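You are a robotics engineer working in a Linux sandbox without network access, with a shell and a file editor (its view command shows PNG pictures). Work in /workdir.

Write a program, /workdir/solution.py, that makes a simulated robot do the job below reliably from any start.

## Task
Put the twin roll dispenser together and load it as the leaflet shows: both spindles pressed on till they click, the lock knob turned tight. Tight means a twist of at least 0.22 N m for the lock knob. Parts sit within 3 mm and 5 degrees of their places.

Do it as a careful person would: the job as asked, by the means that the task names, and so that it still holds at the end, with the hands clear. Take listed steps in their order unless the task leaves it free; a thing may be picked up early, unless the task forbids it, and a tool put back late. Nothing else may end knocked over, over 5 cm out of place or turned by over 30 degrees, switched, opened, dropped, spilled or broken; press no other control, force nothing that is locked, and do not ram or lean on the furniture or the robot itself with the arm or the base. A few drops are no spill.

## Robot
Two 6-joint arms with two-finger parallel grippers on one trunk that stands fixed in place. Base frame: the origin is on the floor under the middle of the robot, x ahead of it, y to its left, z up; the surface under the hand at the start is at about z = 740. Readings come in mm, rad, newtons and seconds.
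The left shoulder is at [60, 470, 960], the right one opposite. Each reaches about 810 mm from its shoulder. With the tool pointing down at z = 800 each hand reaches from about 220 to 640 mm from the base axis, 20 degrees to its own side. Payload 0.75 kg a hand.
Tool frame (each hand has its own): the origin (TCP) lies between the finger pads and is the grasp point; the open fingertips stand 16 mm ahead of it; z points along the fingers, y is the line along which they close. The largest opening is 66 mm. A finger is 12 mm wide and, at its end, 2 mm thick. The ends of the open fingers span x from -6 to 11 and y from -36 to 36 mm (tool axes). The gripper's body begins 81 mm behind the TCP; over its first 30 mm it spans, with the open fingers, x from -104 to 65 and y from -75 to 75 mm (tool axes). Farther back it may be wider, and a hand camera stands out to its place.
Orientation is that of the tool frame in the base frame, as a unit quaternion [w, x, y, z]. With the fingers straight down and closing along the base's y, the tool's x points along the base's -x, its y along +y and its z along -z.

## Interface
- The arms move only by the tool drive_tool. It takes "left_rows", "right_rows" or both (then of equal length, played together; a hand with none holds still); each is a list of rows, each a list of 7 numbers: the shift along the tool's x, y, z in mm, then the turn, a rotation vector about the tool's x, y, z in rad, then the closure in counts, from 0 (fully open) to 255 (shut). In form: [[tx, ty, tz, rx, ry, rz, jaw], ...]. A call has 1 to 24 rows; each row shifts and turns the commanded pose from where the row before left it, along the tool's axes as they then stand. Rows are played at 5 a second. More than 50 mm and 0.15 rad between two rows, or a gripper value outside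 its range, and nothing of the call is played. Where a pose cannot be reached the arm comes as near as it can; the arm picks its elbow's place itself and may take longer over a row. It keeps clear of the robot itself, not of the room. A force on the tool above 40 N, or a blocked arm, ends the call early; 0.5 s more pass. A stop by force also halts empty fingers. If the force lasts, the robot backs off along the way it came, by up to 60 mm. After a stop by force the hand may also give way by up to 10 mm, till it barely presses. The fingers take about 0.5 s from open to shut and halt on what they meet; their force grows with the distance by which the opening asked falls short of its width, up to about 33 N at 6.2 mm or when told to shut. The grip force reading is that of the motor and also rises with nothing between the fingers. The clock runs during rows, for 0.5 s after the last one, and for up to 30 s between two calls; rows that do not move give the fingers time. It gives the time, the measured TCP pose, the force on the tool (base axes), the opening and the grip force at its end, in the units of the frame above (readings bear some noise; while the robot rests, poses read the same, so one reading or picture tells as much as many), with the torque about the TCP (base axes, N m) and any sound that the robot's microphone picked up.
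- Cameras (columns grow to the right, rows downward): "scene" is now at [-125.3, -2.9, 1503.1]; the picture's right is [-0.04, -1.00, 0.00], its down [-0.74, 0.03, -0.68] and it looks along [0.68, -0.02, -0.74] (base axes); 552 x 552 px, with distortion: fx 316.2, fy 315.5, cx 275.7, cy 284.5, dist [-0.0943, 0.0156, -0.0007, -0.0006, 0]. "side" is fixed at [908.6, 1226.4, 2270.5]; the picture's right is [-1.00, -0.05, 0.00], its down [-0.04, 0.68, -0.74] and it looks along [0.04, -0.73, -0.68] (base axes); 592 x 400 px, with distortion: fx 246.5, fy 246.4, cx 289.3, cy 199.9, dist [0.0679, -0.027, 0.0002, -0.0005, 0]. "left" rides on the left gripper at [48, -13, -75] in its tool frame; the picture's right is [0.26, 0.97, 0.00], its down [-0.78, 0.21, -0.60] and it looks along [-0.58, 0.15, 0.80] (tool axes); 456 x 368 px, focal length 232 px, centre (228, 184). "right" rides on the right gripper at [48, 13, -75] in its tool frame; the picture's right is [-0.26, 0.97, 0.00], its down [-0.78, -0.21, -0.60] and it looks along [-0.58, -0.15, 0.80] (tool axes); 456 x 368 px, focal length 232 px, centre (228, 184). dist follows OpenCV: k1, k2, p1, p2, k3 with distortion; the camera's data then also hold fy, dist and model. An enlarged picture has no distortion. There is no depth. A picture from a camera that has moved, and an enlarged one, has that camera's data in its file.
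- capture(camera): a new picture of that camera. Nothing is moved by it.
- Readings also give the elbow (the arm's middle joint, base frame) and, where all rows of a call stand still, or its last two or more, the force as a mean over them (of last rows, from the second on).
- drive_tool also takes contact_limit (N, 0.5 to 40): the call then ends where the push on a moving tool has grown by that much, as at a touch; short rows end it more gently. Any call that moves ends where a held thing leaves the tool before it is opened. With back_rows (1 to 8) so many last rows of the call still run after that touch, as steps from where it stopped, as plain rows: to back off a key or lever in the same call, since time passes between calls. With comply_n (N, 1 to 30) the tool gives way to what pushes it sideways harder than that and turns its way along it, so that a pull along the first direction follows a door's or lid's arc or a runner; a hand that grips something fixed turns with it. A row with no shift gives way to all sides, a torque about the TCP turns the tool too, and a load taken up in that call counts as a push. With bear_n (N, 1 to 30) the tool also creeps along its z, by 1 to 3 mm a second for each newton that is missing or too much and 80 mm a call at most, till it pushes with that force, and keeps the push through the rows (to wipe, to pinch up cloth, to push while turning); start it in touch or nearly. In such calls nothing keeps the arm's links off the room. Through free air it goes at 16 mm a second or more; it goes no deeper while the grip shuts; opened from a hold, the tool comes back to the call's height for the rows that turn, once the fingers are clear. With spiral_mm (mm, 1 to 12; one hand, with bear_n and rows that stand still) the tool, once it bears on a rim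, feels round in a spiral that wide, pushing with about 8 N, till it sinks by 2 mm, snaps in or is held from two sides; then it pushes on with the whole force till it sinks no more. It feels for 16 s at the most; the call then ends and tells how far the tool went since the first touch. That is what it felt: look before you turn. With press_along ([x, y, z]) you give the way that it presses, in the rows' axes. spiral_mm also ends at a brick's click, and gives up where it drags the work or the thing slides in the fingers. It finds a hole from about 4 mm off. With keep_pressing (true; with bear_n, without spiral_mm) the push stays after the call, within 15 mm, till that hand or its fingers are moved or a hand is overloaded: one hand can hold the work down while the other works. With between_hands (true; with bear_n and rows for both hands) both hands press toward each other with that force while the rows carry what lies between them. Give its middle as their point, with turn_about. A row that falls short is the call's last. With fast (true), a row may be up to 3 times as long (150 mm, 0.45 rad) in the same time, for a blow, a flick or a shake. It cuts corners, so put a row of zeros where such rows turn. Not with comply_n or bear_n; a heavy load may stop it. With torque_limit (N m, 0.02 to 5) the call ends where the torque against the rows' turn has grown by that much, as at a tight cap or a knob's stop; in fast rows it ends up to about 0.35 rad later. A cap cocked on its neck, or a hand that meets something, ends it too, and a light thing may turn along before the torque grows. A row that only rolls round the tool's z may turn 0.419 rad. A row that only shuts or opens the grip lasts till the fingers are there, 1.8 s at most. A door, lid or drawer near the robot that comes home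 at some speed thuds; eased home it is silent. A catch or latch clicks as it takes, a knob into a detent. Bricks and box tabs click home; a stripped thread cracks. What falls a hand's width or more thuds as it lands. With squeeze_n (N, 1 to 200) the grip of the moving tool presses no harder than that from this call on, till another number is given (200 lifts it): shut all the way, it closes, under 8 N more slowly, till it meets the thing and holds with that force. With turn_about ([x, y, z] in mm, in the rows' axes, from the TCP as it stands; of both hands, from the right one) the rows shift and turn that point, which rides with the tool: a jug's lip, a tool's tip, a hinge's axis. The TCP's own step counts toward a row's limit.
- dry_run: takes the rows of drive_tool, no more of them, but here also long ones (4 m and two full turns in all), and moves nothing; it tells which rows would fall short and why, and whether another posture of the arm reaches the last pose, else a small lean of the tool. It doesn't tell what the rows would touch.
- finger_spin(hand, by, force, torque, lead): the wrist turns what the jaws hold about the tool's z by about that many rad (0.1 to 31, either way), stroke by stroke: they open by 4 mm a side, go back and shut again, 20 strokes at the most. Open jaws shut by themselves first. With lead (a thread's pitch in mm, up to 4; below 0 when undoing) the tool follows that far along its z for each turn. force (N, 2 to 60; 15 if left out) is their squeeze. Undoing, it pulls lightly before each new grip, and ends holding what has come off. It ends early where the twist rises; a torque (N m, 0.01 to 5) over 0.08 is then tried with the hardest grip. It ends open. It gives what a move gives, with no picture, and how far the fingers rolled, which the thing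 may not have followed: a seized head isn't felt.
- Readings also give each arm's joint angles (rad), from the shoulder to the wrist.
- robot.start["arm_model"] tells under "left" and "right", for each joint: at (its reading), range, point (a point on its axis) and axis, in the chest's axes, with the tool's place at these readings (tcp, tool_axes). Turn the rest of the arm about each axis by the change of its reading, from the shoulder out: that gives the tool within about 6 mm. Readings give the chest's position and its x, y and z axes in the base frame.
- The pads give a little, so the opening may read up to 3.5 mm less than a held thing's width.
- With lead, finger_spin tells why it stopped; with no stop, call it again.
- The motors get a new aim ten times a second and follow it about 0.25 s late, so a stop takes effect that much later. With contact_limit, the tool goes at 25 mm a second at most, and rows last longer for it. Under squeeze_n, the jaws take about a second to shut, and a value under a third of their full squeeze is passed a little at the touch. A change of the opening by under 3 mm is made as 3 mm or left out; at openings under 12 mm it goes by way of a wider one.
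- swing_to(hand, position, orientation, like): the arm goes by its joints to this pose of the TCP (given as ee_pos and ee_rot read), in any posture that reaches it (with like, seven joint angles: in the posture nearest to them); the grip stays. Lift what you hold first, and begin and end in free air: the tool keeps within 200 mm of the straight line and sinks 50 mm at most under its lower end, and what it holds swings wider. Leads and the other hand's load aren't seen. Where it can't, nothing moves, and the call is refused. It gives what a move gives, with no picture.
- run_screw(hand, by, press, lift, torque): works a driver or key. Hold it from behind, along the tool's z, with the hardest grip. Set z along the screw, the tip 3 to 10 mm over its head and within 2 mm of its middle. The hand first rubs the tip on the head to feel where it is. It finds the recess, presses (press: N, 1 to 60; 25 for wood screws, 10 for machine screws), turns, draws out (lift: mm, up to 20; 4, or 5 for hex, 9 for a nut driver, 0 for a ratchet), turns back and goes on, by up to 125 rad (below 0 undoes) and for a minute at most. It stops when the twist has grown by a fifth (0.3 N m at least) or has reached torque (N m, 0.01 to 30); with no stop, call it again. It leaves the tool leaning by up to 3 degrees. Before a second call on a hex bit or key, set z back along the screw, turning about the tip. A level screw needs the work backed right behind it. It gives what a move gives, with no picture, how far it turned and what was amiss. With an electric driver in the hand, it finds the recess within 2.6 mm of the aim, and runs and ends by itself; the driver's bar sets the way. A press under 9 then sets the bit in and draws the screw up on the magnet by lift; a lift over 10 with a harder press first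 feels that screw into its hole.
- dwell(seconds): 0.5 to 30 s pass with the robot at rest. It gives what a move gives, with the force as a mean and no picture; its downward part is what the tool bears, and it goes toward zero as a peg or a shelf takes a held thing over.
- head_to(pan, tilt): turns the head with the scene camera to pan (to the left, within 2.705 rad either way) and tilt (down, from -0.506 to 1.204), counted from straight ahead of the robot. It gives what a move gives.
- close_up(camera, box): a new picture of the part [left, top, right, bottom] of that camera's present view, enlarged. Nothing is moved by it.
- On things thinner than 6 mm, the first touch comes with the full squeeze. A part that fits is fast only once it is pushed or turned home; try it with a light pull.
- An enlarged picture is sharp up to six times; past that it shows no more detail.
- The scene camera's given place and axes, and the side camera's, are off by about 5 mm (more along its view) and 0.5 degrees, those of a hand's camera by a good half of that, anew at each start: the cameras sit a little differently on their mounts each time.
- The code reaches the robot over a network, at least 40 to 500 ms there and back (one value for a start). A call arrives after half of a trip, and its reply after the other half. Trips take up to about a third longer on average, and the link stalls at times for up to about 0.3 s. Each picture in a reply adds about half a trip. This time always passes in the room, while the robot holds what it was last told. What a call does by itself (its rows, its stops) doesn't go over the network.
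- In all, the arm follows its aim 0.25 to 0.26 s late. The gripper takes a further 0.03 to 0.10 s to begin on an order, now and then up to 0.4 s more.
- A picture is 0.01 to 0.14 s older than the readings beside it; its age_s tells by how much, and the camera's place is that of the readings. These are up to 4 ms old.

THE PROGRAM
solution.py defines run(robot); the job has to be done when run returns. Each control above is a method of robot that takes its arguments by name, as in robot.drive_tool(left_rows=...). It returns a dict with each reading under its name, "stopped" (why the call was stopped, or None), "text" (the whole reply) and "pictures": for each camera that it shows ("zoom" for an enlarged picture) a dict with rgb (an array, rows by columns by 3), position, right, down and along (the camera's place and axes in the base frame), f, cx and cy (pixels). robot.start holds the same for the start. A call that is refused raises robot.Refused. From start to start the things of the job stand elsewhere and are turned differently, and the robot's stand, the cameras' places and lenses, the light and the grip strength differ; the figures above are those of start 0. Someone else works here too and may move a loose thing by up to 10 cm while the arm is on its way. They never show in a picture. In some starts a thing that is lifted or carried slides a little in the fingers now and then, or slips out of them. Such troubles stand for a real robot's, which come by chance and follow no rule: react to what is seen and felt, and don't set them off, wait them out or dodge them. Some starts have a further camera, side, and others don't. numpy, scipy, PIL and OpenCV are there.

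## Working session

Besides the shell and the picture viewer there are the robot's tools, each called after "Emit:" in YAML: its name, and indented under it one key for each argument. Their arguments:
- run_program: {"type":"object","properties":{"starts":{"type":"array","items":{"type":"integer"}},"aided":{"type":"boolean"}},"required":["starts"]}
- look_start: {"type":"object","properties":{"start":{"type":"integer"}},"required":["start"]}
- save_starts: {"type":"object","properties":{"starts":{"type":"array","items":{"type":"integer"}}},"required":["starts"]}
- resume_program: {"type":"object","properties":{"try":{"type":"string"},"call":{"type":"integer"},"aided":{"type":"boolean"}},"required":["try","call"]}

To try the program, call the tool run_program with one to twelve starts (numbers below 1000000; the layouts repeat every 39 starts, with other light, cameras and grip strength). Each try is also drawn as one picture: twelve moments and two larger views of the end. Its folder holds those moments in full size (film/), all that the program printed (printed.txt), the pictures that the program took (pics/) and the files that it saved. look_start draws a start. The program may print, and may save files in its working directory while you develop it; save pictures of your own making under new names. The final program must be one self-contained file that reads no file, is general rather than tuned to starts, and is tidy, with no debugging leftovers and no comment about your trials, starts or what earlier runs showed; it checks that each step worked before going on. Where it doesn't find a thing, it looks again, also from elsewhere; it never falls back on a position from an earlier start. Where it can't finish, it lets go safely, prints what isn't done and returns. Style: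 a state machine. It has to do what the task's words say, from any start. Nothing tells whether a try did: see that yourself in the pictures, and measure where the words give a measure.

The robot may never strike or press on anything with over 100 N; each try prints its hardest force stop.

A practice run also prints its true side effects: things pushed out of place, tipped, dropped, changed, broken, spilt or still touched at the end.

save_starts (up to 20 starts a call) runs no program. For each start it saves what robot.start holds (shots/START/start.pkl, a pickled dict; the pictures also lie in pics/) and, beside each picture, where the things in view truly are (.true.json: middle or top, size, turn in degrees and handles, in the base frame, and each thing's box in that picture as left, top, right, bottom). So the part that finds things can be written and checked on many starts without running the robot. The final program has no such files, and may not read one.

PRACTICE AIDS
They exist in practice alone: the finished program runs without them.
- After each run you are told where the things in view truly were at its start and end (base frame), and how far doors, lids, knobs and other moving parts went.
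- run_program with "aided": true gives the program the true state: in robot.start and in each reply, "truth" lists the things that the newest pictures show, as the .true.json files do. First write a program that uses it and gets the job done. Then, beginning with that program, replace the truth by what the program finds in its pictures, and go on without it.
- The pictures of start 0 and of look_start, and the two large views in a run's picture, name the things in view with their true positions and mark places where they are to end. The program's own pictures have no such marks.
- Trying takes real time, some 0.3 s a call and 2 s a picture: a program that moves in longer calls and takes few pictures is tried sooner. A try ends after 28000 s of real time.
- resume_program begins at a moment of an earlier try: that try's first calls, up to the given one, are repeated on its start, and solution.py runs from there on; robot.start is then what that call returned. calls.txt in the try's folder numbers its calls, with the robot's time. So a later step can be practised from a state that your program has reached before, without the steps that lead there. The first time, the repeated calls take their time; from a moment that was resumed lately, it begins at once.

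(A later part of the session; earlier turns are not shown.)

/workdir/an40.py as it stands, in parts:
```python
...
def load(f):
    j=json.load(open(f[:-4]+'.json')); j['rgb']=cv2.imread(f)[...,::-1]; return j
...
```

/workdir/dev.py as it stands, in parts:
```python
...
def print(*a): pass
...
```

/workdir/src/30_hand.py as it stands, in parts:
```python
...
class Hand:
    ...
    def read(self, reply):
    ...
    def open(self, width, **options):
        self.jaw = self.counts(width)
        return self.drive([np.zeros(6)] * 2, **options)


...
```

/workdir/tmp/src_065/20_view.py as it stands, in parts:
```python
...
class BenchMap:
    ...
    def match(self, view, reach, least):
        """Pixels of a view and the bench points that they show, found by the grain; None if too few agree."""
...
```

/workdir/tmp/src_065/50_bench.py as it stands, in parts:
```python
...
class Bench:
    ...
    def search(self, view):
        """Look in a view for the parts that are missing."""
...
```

View /workdir/tmp/a.png

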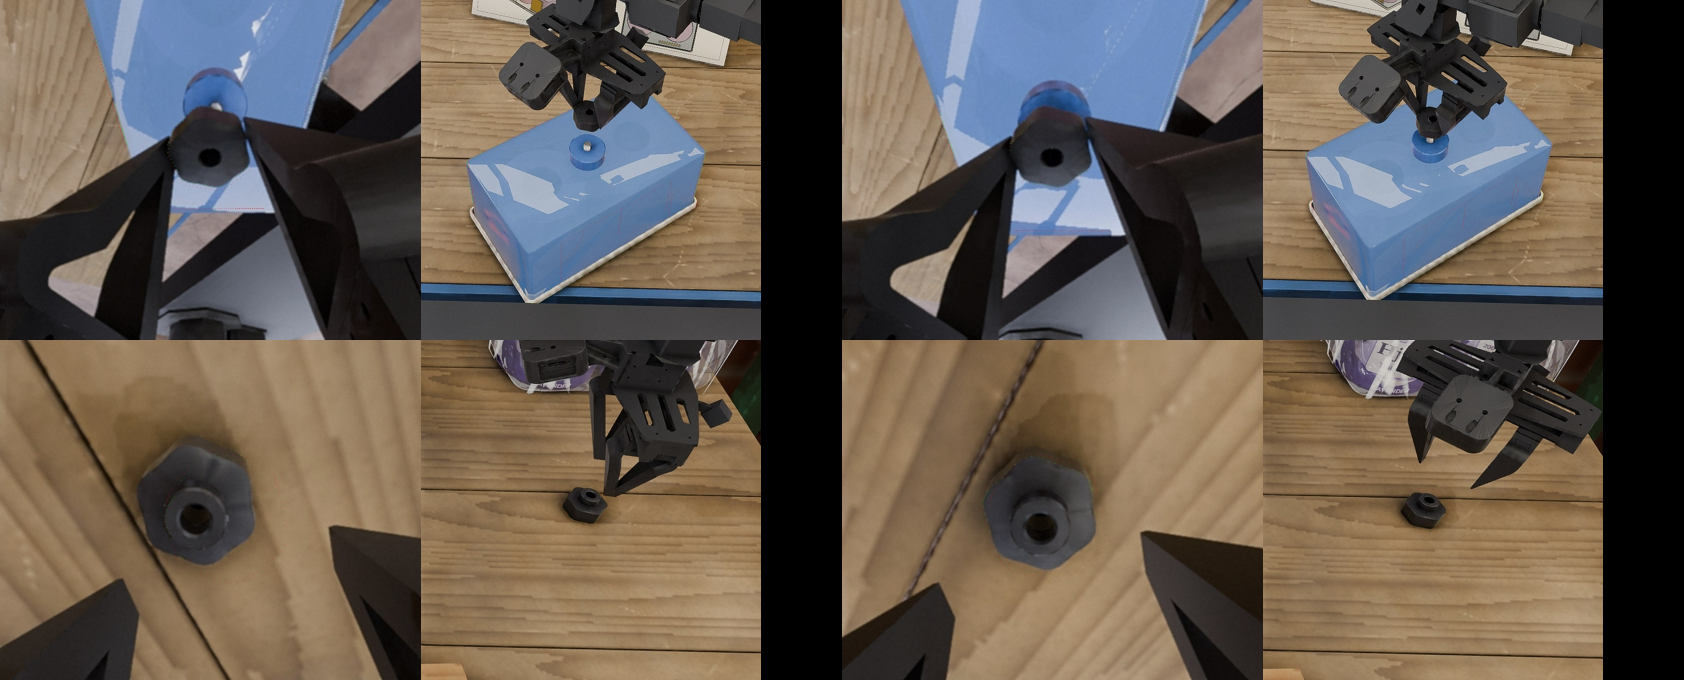

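```bash
cd /workdir; cat > an54.py <<'E'
import sys,glob,pickle,numpy as np
np.set_printoptions(precision=1,suppress=True,linewidth=200)
run,start,lo,hi=map(int,sys.argv[1:5]); names=sys.argv[5:]
for f in sorted(glob.glob('/workdir/runs/%03d_start%d/look_*.pkl'%(run,start))):
    n=int(f[-7:-4])
    if lo<=n<=hi:
        d=pickle.load(open(f,'rb'))
        if d['camera']!='scene': continue
        print(n,d['state'],' | '.join('%s %s yaw %.1f tilt %.1f'%(t['name'][:12],np.array(t['centre']),t['yaw'],t['tilt']) for t in d['truth'] or [] if any(k in t['name'] for k in names)))
        print('      belief',' | '.join('%s %s'%(t[0],t[1][:3,3]) for t in d['things'] if any(k in t[0] for k in names)))
E
python3 an54.py 65 207 560 632 plate cover knob; cat src/30_hand.py
```

```text
571 check back plate [343. -14. 811.] yaw -89.0 tilt 0.0 | dispenser co [344. -14. 809.] yaw -89.0 tilt 0.0 | lock knob [ 287. -318.  751.] yaw -95.0 tilt 0.0
      belief cover [347.7 -12.6 744. ] | back plate [347.7 -12.6 740. ] | lock knob [ 291.4 -316.5  740. ]
576 approach back plate [343. -14. 811.] yaw -89.0 tilt 0.0 | dispenser co [344. -14. 809.] yaw -89.0 tilt 0.0 | lock knob [ 287. -318.  751.] yaw -95.0 tilt 0.0
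      belief cover [347.7 -12.6 744. ] | back plate [347.7 -12.6 740. ] | lock knob [ 291.4 -316.5  740. ]
585 align back plate [343. -14. 811.] yaw -89.0 tilt 0.0 | dispenser co [344. -14. 809.] yaw -89.0 tilt 0.0 | lock knob [345. -15. 927.] yaw 151.0 tilt 0.0
      belief cover [347.7 -12.6 744. ] | back plate [347.7 -12.6 740. ] | lock knob [348.8 -13.3 915. ]
589 align back plate [343. -14. 811.] yaw -89.0 tilt 0.0 | dispenser co [344. -14. 809.] yaw -89.0 tilt 0.0 | lock knob [344. -15. 902.] yaw 151.0 tilt 3.0
      belief cover [347.7 -12.6 744. ] | back plate [347.7 -12.6 740. ] | lock knob [348.1 -13.  890.4]
610 align back plate [347. -16. 811.] yaw 124.0 tilt 0.0 | dispenser co [347. -16. 809.] yaw 124.0 tilt 0.0 | lock knob [352. -17. 923.] yaw -102.0 tilt 2.0
      belief cover [354.8 -15.  740. ] | back plate [354.8 -15.  736. ] | lock knob [355.3 -15.2 912.7]
614 align back plate [347. -16. 811.] yaw 124.0 tilt 0.0 | dispenser co [347. -16. 809.] yaw 124.0 tilt 0.0 | lock knob [351. -18. 898.] yaw -102.0 tilt 1.0
      belief cover [354.3 -15.3 740. ] | back plate [354.3 -15.3 736. ] | lock knob [354.  -15.7 887.4]
630 approach back plate [347. -16. 811.] yaw 124.0 tilt 0.0 | dispenser co [347. -16. 809.] yaw 124.0 tilt 0.0 | lock knob [ 587. -538.  751.] yaw 134.0 tilt 180.0
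      belief cover [354.7 -14.9 740. ] | back plate [354.7 -14.9 736. ] | lock knob [ 585.5 -530.8  740. ]


# -------------------------------------------------------------------- hands

class Trouble(Exception):
    """A move did not go as planned; the job takes stock before it goes on."""


def joint_loads(side, q, load):
    """Torques (N m) that the arm's weight and a load (kg) put on the joints."""
    links = link_poses(side, q)
    masses = ((1, 0.8, (42, 0, 210)), (2, 0.6, (0, 0, 150)), (4, 0.9, (0, 0, 90)), (5, load, (0, 0, HAND)))
    torques = np.zeros(np.shape(q))
    for joint, axis in ((1, Y), (2, Y), (3, Z), (4, Y)):
        link = links[joint]
        direction = link[..., :3, axis] * (SIDES[side] if axis == Z else 1)
        for carrier, mass, centre in masses:
            if carrier >= joint:
                arm = carry(links[carrier], np.array([centre]))[..., 0, :] - link[..., :3, 3]
                torques[..., joint] -= 0.00981 * mass * np.cross(direction, arm)[..., 2]
    return torques


def burden(side, q, load):
    """How hard a shoulder works to raise the arm with a load; at about 11 it may stall."""
    return joint_loads(side, q, load / 1.6)[..., 1]


def between(start, end, steps):
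    """Poses along the straight way from one pose to another, without the first."""
    spin = as_step(inverse(start) @ end)[3:]
    return np.array([make_pose(start[:3, :3] @ cv2.Rodrigues(spin * t)[0],
                               start[:3, 3] + t * (end[:3, 3] - start[:3, 3]))
                     for t in np.arange(1, steps + 1) / steps])


class Hand:
    """One arm with its gripper, steered to true poses in spite of its soft joints.

    A joint rests short of its command by a sag that grows with its torque and by
    a band of friction on the side that it came from. The commands lead by both,
    and what is left over is learnt from move to move.
    """

    SAG = np.array([0, 2.8, 2.6, 3.0, 3.0, 0]) / 1000
    BAND = np.array([1.0, 3.0, 2.0, 1.2, 1.5, 1.5]) / 1000
    BAND_PER_TORQUE = np.array([0, 1.25, 1.2, 0, 0, 0]) / 1000
    OPENING = 66.0
    ROLL_RANGE = 2.7

    def __init__(self, rig, side):
        self.rig, self.side = rig, side
        self.read(rig.robot.start)
        self.command = self.read_pose
        self.ways, self.extra_sag, self.extra_band = np.zeros((3, 6))
        self.jaw, self.load = 0, 0.0

    def read(self, reply):
        w, x, y, z = reply[self.side + "_ee_rot"]
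        self.read_pose = make_pose(Rotation.from_quat([x, y, z, w]).as_matrix(), reply[self.side + "_ee_pos"])
        self.q = joints_for(self.side, self.read_pose)
        if np.isnan(self.q).any():
            self.q = np.delete(reply[self.side + "_joint angles"], 2)
        self.width = reply[self.side + "_grip_width"]
        self.forces = np.array(reply.get(self.side + "_mean force", reply[self.side + "_ft_force"]))
        self.twist = reply[self.side + "_wrist_torque"][2]

    @property
    def pose(self):
        return self.rig.calibration.tool(self.side, self.q)

    @property
    def rolled(self):
        """How far the wrist is turned about the tool's z axis."""
        return SIDES[self.side] * self.q[5]

    def bodies(self, camera):
        """What of this arm may hide things from a camera."""
        bodies = [(self.pose @ pose, solid) for pose, solid in gripper_bodies(self.width)]
        if camera == self.side:
            return bodies[:2]
        return bodies + [(link, ARM_LINK) for link in link_poses(self.side, self.q)[1:3]]

    def wrists(self, poses):
        """Where the wrist is for some tool poses, from the shoulder."""
        return (inverse(self.rig.calibration.mount[self.side]) @ poses @ shift(z=-HAND))[..., :3, 3] - shoulder(self.side)

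    def joints(self, poses, stretch=602.0):
        """Joint readings for true poses, as near as the arm comes.

        It draws in to keep the wrist within a stretch of the shoulder; at the wrist's limit the tool leans.
        """
        wrist = self.wrists(poses)
        spare = np.sqrt(np.maximum(stretch ** 2 - wrist[..., 2] ** 2, 0)) - length(wrist[..., :2])
        inward = np.minimum(spare, 0)[..., None] * unit(wrist[..., :2])
        q = self.rig.calibration.joints(self.side, shift(inward[..., 0], inward[..., 1]) @ poses)
        q[..., 4] = np.minimum(q[..., 4], JOINT_HIGH[4] + 0.07)
        return q

    def commands(self, path, push=0.0):
        """Commanded poses that take the joints along a path, with some downward push (N) to spare."""
        ways = []
        for step in np.diff(np.vstack([self.q, path]), axis=0):
            self.ways = np.where(abs(step) > 1e-3, np.sign(step), self.ways)
            ways.append(self.ways)
        torques = joint_loads(self.side, path, self.load - push / 9.81)
        band = self.BAND + self.BAND_PER_TORQUE * abs(torques) + self.extra_band
        return tool_pose(self.side, path - self.SAG * torques + self.extra_sag + np.array(ways) * band)

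    def learn(self, target):
        miss = np.clip(target - self.q, -0.012, 0.012)
        self.extra_sag = np.clip(self.extra_sag + 0.6 * miss, -0.03, 0.03)
        self.extra_band = np.clip(self.extra_band + 0.08 * miss * self.ways, -self.BAND, 2 * self.BAND)

    def drive(self, rows, **options):
        """Play rows of six numbers at the present jaw; gives the last reply."""
        rows = [[*map(float, row), self.jaw] for row in rows]
        for first in range(0, len(rows), 24):
            reply = self.rig.act("drive_tool", **{self.side + "_rows": rows[first:first + 24]}, **options)
            if reply["stopped"]:
                self.command = self.read_pose
                break
        return reply

    def follow(self, poses, push=None, restarts=3):
        """Take the tool through true poses: with a push where it may touch, else through free air.

        With a straight elbow the joints' friction reads as a large force, and the shoulder may stall.
        So there it goes slowly, and where it is stopped with no force left at rest, it starts again.
        """
        path, rows = self.joints(poses), []
        if length(path[-1] - self.q) > 0.5:
            self.extra_sag /= 2
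        for command, elbow in zip(self.commands(path, push or 0.0), path[:, 2]):
            step = as_step(inverse(self.command) @ command)
            pace = np.interp(elbow, (0.7, 1.4), (0.15, 1)) if push is None else 1
            parts = int(max(length(step[:3]) / 48, length(step[3:]) / 0.145) / pace) + 1
            for pose in between(self.command, command, parts):
                rows.append(as_step(inverse(self.command) @ pose))
                self.command = pose
        reply = self.drive(rows + [np.zeros(6)] * 2)
        if push is None:
            stalled = re.search("passed its limit|was blocked", str(reply["stopped"])) and length(self.forces) < 18
            if stalled and restarts and (self.q[2] < 0.9 or burden(self.side, self.q, self.load) > 10):
                reached = length(path - self.q).argmin()
                return self.follow(poses[min(reached + 1, len(poses) - 1):], None, restarts - 1)
            if reply["stopped"]:
                raise Trouble(f"the {self.side} hand was stopped: {reply['stopped']}")
            if length(self.pose[:3, 3] - poses[-1, :3, 3]) > 30:
                self.command = self.read_pose
                raise Trouble(f"the {self.side} hand did not get to its aim")
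            self.learn(path[-1])
        return reply

    def go(self, pose, pace=20.0, push=None):
        """Move straight to a true pose, by pace mm a row at most."""
        step = as_step(inverse(self.pose) @ pose)
        steps = int(max(length(step[:3]) / pace, length(step[3:]) / 0.1)) + 2
        return self.follow(between(self.pose, pose, steps), push)

    def settle(self, pose, tolerance=0.6, point=(0, 0, 0)):
        """Go to a pose and correct until a point of the tool is within the tolerance, or it bears on something."""
        point = np.array([point], float)
        for _ in range(5):
            miss = (carry(pose, point) - carry(self.pose, point))[0]
            if length(as_step(inverse(self.pose) @ pose)[3:]) > 0.008:
                self.go(pose)
            elif length(miss * [1, 1, 0.4]) > tolerance and (self.forces[2] < 8 or miss[2] > 0):
                self.go(shift(*miss) @ self.pose)
            else:
                break

    def bear_down(self, force):
        """Push down on what is held until the force shows."""
        rest = shift(z=-2) @ self.pose
        for push in range(force, force + 30, 6):
            if self.forces[2] < force:
                self.go(rest, push=push)

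    def roll(self, angle, pace, **options):
        """Turn the wrist alone, by pace rad a row at most."""
        rows = int(abs(angle) / pace) + 1
        self.command = self.command @ turn(Z, angle)
        return self.drive([[0, 0, 0, 0, 0, angle / rows]] * rows + [np.zeros(6)] * 2, **options)

    def swing(self, q):
        """Go by the joints to a posture."""
        self.command = self.commands(np.array([q]))[0]
        x, y, z, w = Rotation.from_matrix(self.command[:3, :3]).as_quat()
        reply = self.rig.act("swing_to", hand=self.side, position=self.command[:3, 3].tolist(),
                             orientation=[w, x, y, z], like=np.insert(q, 2, 0).tolist())
        if reply["stopped"]:
            self.command = self.read_pose
            raise Trouble(f"the {self.side} arm was stopped: {reply['stopped']}")

    def counts(self, width):
        return int(round(255 * (1 - width / self.OPENING)))

    def open(self, width, **options):
        self.jaw = self.counts(width)
        return self.drive([np.zeros(6)] * 2, **options)


class Rig:
    """The robot with its calibration: both hands and the cameras."""

    def __init__(self, robot):
        self.robot, self.calibration, self.clicked = robot, Calibration(), False
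        self.hands = {side: Hand(self, side) for side in SIDES}
        self.lenses = {camera: dict(robot.start["pictures"][camera]) for camera in ("scene", *SIDES)}
        self.gains = {camera: white_balance(View(camera, picture, picture_pose(picture)))
                      for camera, picture in self.lenses.items()}
        self.mounts = {side: inverse(hand.read_pose) @ picture_pose(self.lenses[side])
                       for side, hand in self.hands.items()}

    def call(self, control, **arguments):
        try:
            reply = getattr(self.robot, control)(**arguments)
        except self.robot.Refused as refusal:
            raise Trouble(f"{control} was refused: {refusal}") from None
        self.clicked |= bool(re.search(r"heard: .*snap", reply["text"]))
        return reply

    def act(self, control, **arguments):
        reply = self.call(control, **arguments)
        for hand in self.hands.values():
            hand.read(reply)
        return reply

    def camera_pose(self, camera, picture=None):
        """True pose of a camera, now or when it took a picture."""
        if camera == "scene":
            return self.calibration.camera_pose(camera, picture_pose(picture or self.lenses[camera]))
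        hand = self.hands[camera]
        given = picture_pose(picture) if picture else hand.read_pose @ self.mounts[camera]
        return self.calibration.camera_pose(camera, given, hand.q)

    def picture(self, camera, points=None):
        """A hand camera's whole picture, or any camera's enlarged one around some points."""
        if points is None:
            return self.balanced(camera, self.call("capture", camera=camera)["pictures"][camera])
        lens = self.lenses[camera]
        size = np.array(lens["rgb"].shape[1::-1])
        local = carry(inverse(self.camera_pose(camera)), np.asarray(points, float))
        local[:, 2] = np.maximum(local[:, 2], 0.58 * length(local[:, :2]))
        matrix = np.array([[lens["f"], 0, lens["cx"]], [0, lens.get("fy", lens["f"]), lens["cy"]], [0, 0, 1]])
        pixels = cv2.projectPoints(local, np.zeros(3), np.zeros(3), matrix,
                                   np.array(lens.get("dist", np.zeros(5))))[0][:, 0]
        low, high = np.clip(pixels.min(0), 0, size), np.clip(pixels.max(0), 0, size)
        if (high - low).min() < 1:
            return None
        extent = size * np.clip(((high - low) / size).max(), 0.17, 1)
        corner = np.clip((low + high - extent) / 2, 0, size - extent)
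        box = np.round(np.r_[corner, corner + extent]).astype(int).tolist()
        return self.balanced(camera, self.call("close_up", camera=camera, box=box)["pictures"]["zoom"])

    def balanced(self, camera, picture):
        return {**picture, "rgb": np.uint8(np.rint(picture["rgb"][..., :3] * self.gains[camera]))}

    def view(self, camera, points=None):
        picture = self.picture(camera, points)
        return picture and View(camera, picture, self.camera_pose(camera, picture))
```

```bash
cd /workdir; cat > an55.py <<'E'
import glob,re,sys
for d in sorted(glob.glob('/workdir/runs/0*_start*')):
    if int(d.split('/')[-1][:3])<int(sys.argv[1]): continue
    try: L=open(d+'/trace.txt').read().split('\n'); C={int(l.split()[0]):l for l in open(d+'/calls.log')}
    except: continue
    for i,l in enumerate(L):
        m=re.match(r'(\d+) \d+s thread',l)
        if m:
            j=i+1
            while not L[j].startswith('    thread rel'): j+=1
            blk=L[i+1:j+1]
            s=[x for x in blk if ' to ' in x and 'rel' in x]
            bad=any('TROUBLE' in x for x in blk)
            if bad and len(s)>1: s=s[:-1]
            n=int(s[-1].split()[0])
            zs=[]
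            for k in range(n,n+3):
                if k in C:
                    g=re.search(r'p\[(.*?)\] F\[(.*?)\]',C[k]); zs.append('%s/%s'%(g[1].split(',')[2],g[2].split(',')[2].strip()))
            print(d.split('/')[-1][:3]+'_'+d.split('start')[-1],len(s),re.search(r'p\d+',s[-1])[0],re.search(r'rel (\[.*?\])',s[-1])[1],*zs,re.search(r'rel (\[.*?\])',blk[-1])[1],'BAD' if bad else '')
E
python3 an55.py 56 | cut -c1-130; grep -n -B2 -A12 "KNOB = " src/40_shapes.py
```

```text
057_41 3 p5 [ 0.8 -0.1  7.3]  905.5/8.6  904.2/2.4  904.1/10.7 [-0.2  1.2  6.5] 
057_42 4 p5 [-0.1 -0.2  7.4]  909.7/10.2  908.7/3.4  908.1/6.5 [-0.1 -1.   6.9] 
057_45 3 p0 [ 0.3 -0.3  7.3]  907.3/11.9  905.4/2.7  905.2/3.9 [-0.3  0.3  6.5] 
057_48 3 p5 [ 0.4 -0.9  7.7]  901.8/10.3  901.6/6.7  900.1/-0.6 [-0.  -0.3  6.5] 
057_50 6 p5 [ 0.3 -0.8  7.2]  903.3/6.9  903.0/3.8  902.3/-2.4 [0.4 0.1 6.5] 
057_61 3 p0 [-0.1 -0.2  7.4]  906.1/8.1  905.5/3.1  904.8/-0.4 [0.7 0.9 6.6] 
057_62 3 p0 [-0.4 -0.4  6.5]  903.9/15.1  903.3/4.3  902.8/2.4 [0.1 0.2 6.4] 
057_63 3 p5 [-0.1 -0.5  7.3]  906.7/10.9  905.9/5.9  905.5/3.8 [-1.4 -0.5  6.8] 
057_72 1 p0 [-0.6 -0.5 12.8]  912.9/14.8  912.7/7.3  911.9/11.7 [-0.1  0.1  7.2] 
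057_77 6 p10 [ 0.5 -0.8  8. ]  905.6/13.5  904.4/1.9  904.2/1.4 [ 0.  -0.3  6.8] 
060_125 2 p0 [-0.9 -0.   9.8]  905.3/11.6  905.7/4.5  904.4/0.9 [ 0.4 -0.7  7.3] 
060_129 10 p5 [0.5 1.  8.3]  905.9/8.0  904.5/-3.5  903.5/0.7 [ 0.2 -0.8  6.6] 
060_137 4 p0 [0.2 0.1 7.1]  906.9/11.0  905.5/2.7  904.9/4.4 [0.5 0.1 6.9] 
060_138 4 p0 [0.1 0.1 7.6]  907.4/11.9  906.2/8.0  906.0/3.9 [0.1 0.9 6.5] 
060_142 3 p0 [-0.5  0.3  7.5]  900.2/9.8  899.2/4.4  899.1/1.6 [-2.3  2.2 15.2] BAD
060_142 5 p10 [ 0.1 -0.7  7.2]  897.5/6.5  896.5/0.2  896.1/0.9 [-1.3 -2.7 19.4] BAD
060_142 3 p5 [-0.2  0.5  7.3]  901.3/6.7  899.9/2.4  899.9/1.5 [-0.5  0.7  6.8] 
060_143 4 p5 [ 0.2 -0.9  6.6]  905.5/14.0  905.4/2.3  904.1/1.2 [-0.3 -0.4  6.5] 
060_144 6 p0 [-0.4  0.7  7.1]  903.5/11.3  903.8/1.8  903.4/3.5 [ 0.5 -0.1  6.4] 
060_146 2 p0 [-0.8  0.   7.2]  901.8/9.7  901.3/3.2  900.7/7.9 [-0.2  0.8  4.8] 
060_147 2 p0 [0.2 0.  7.9]  905.8/12.5  905.5/-0.7  904.4/1.4 [-0.6 -0.6  6.3] 
060_148 3 p0 [ 0.2 -0.2  7.1]  906.8/10.1  906.1/1.1  906.6/1.2 [-0.2  1.1  6. ] 
061_160 7 p0 [-0.1  0.3  7.4]  909.5/10.9  908.3/1.0  907.5/2.0 [ 0.6 -1.   6.3] 
061_167 4 p0 [-0.2  0.1  6.9]  903.5/12.0  903.2/2.7  902.2/3.8 [0.1 0.2 6.4] 
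061_169 3 p0 [0.  0.8 6.3]  908.1/11.9  907.7/5.4  906.7/3.7 [-0.4 -0.1  6.2] 
061_175 7 p5 [-0.3  0.4  7.2]  908.7/10.5  907.1/-1.9  907.0/-1.7 [ 0.5 -0.7  7.6] 
061_178 2 p0 [-0.7 -0.2  6.5]  907.1/12.0  906.5/4.0  905.6/3.3 [-0.7 -1.1  6.7] 
061_179 2 p0 [-0.2  0.1  7.9]  903.3/8.9  902.1/4.0  901.6/3.3 [-0.9 -0.   6.8] 
061_184 3 p0 [-0.8 -0.2  7.3]  905.2/9.0  904.8/3.2  904.1/2.4 [-1.1 -0.   6.7] 
061_188 2 p0 [-0.2 -0.1  7.8]  904.7/8.9  904.1/0.2  903.5/7.8 [-0.1 -0.5  6.2] 
061_189 3 p0 [ 0.5 -0.7  6.3]  903.2/8.8  902.1/3.1  901.6/2.7 [ 0.  -0.4  5.9] 
061_193 3 p0 [ 0.3 -0.4  6.8]  904.4/8.3  903.4/1.3  903.0/3.4 [-0.4 -0.7  5.6] 
064_195 3 p0 [-0.7 -0.  12. ]  911.7/10.8  910.0/7.4  909.3/6.8 [ 0.1 -0.2  6.6] 
064_196 2 p0 [ 0.4 -0.6  8.4]  905.6/6.6  905.0/3.0  903.7/0.8 [-0.8  0.7  6.9] 
064_197 13 p5 [-0.4  2.   8. ]  905.6/11.4  903.5/1.2  904.2/5.3 [-0.3 -0.8  7.3] 
064_198 2 p0 [ 0.  -0.1  6.8]  910.2/6.2  910.0/7.2  909.7/2.7 [0.4 0.2 6.6] 
064_200 6 p5 [-0.3  0.8  7.9]  904.1/7.3  903.5/1.3  902.9/6.6 [-0.4 -0.1  6.4] 
064_201 2 p0 [-0.1  0.9  7.3]  908.6/10.0  906.7/1.2  906.6/0.7 [0.3 1.2 6.6] 
064_202 2 p0 [ 0.2 -0.3  6.9]  905.8/9.2  906.5/2.7  904.4/2.6 [0.4 0.1 5.9] 
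064_204 3 p5 [-0.1  0.1  7.9]  903.0/3.8  902.4/0.5  901.2/3.1 [ 0.2 -0.4  6.4] 
064_205 2 p0 [-0.4 -0.   7.6]  904.8/7.2  904.2/3.2  903.2/2.7 [ 0.3 -0.3  6.7] 
064_209 2 p0 [ 0.7 -0.6  7. ]  903.9/12.0  903.6/3.4  902.3/4.2 [1.1 0.2 6.3] 
064_210 3 p5 [ 0.2 -0.7  7.7]  904.0/8.6  903.1/1.9  902.7/-3.4 [-0.4  0.1  6.8] 
064_231 2 p0 [0.1 0.  7.7]  903.0/7.3  902.8/1.4  901.3/0.6 [-0.1  1.   5.6] 
065_199 2 p0 [0.1 0.1 6.8]  908.1/12.3  907.1/1.8  906.5/2.5 [0.  0.9 5.9] 
065_203 5 p0 [-0.1  0.1  6.4]  905.0/12.8  904.7/2.5  904.0/2.2 [-1.1 -0.4  6. ] 
065_206 3 p0 [-0.   0.1  7.7]  904.1/10.0  903.5/1.0  902.7/-3.7 [-0.5 -0.9  6.3] 
065_207 1 p0 [ 0.1 -0.2 10. ]  906.1/10.4  906.5/2.1  907.0/2.4 [-0.5 -4.4 21.5] BAD
065_208 2 p0 [-0.2 -0.1  6.2]  910.0/9.2  909.1/1.9  908.7/3.8 [ 0.2 -1.   6. ] 
065_211 4 p0 [-0.2  1.   8.7]  903.4/11.3  902.9/3.5  902.1/2.2 [-1.2 -0.2  5.8] 
065_212 2 p0 [0.2 0.1 7.6]  902.7/11.0  901.9/0.9  901.5/1.8 [-0.  -0.1  6.5] 
065_213 8 p5 [ 0.7 -0.1  7.5]  906.7/7.0  905.4/0.1  905.1/0.9 [-0.1  0.7  6.6] 
065_219 2 p0 [ 0.4 -0.3  6.6]  905.7/11.0  904.7/5.1  904.4/3.1 [1.  0.2 6.4] 
065_229 2 p0 [ 0.2 -0.1  7.3]  901.3/10.4  900.5/5.4  900.0/2.2 [-0.7 -0.4  6.2] 
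065_230 2 p0 [-0.2  0.4  6.9]  901.4/8.7  900.7/5.8  900.1/1.4 [1.2 1.1 7.1] 
110-     *(box((side * 82, side * 117), (-72, -69), (0, 97)) for side in (-1, 1)), lathe((21, 115), (21, 131))],
111-    [circle(4.5, 131)], period=2 * np.pi, mass=0.25)
112:KNOB = Shape(
113-    "lock knob",
114-    [Solid([[17.9 * np.cos(a), 17.9 * np.sin(a), z] for z in (8, 21.4)
115-            for a in np.add.outer(np.arange(6) * 60, (-7, 7)).ravel() * DEG]), lathe((11, 0), (11, 8))],
116-    period=np.pi / 3, mass=0.02)
117-
118-# A finger as it stands when shut, by its x range and thickness at some z; then the gripper's body.
119-FINGER = Solid([[x, y, z] for z, xs, thickness in ((16, (-2, 10), 2), (-29, (-10, 23), 21), (-81, (-22, 34), 21))
120-                for x in xs for y in (0, thickness)])
121-GRIPPER = (box((-25, 35), (-75, 75), (-110, -81)), box((-35, 35), (-32, 32), (-235, -105)),
122-           box((-112, -62), (-24, 24), (-150, -95)), box((-62, -35), (-24, 24), (-150, -115)),
123-           box((42, 68), (-26, 26), (-96, -68)))
124-ARM_LINK = box((-35, 35), (-35, 35), (-30, 330))
```

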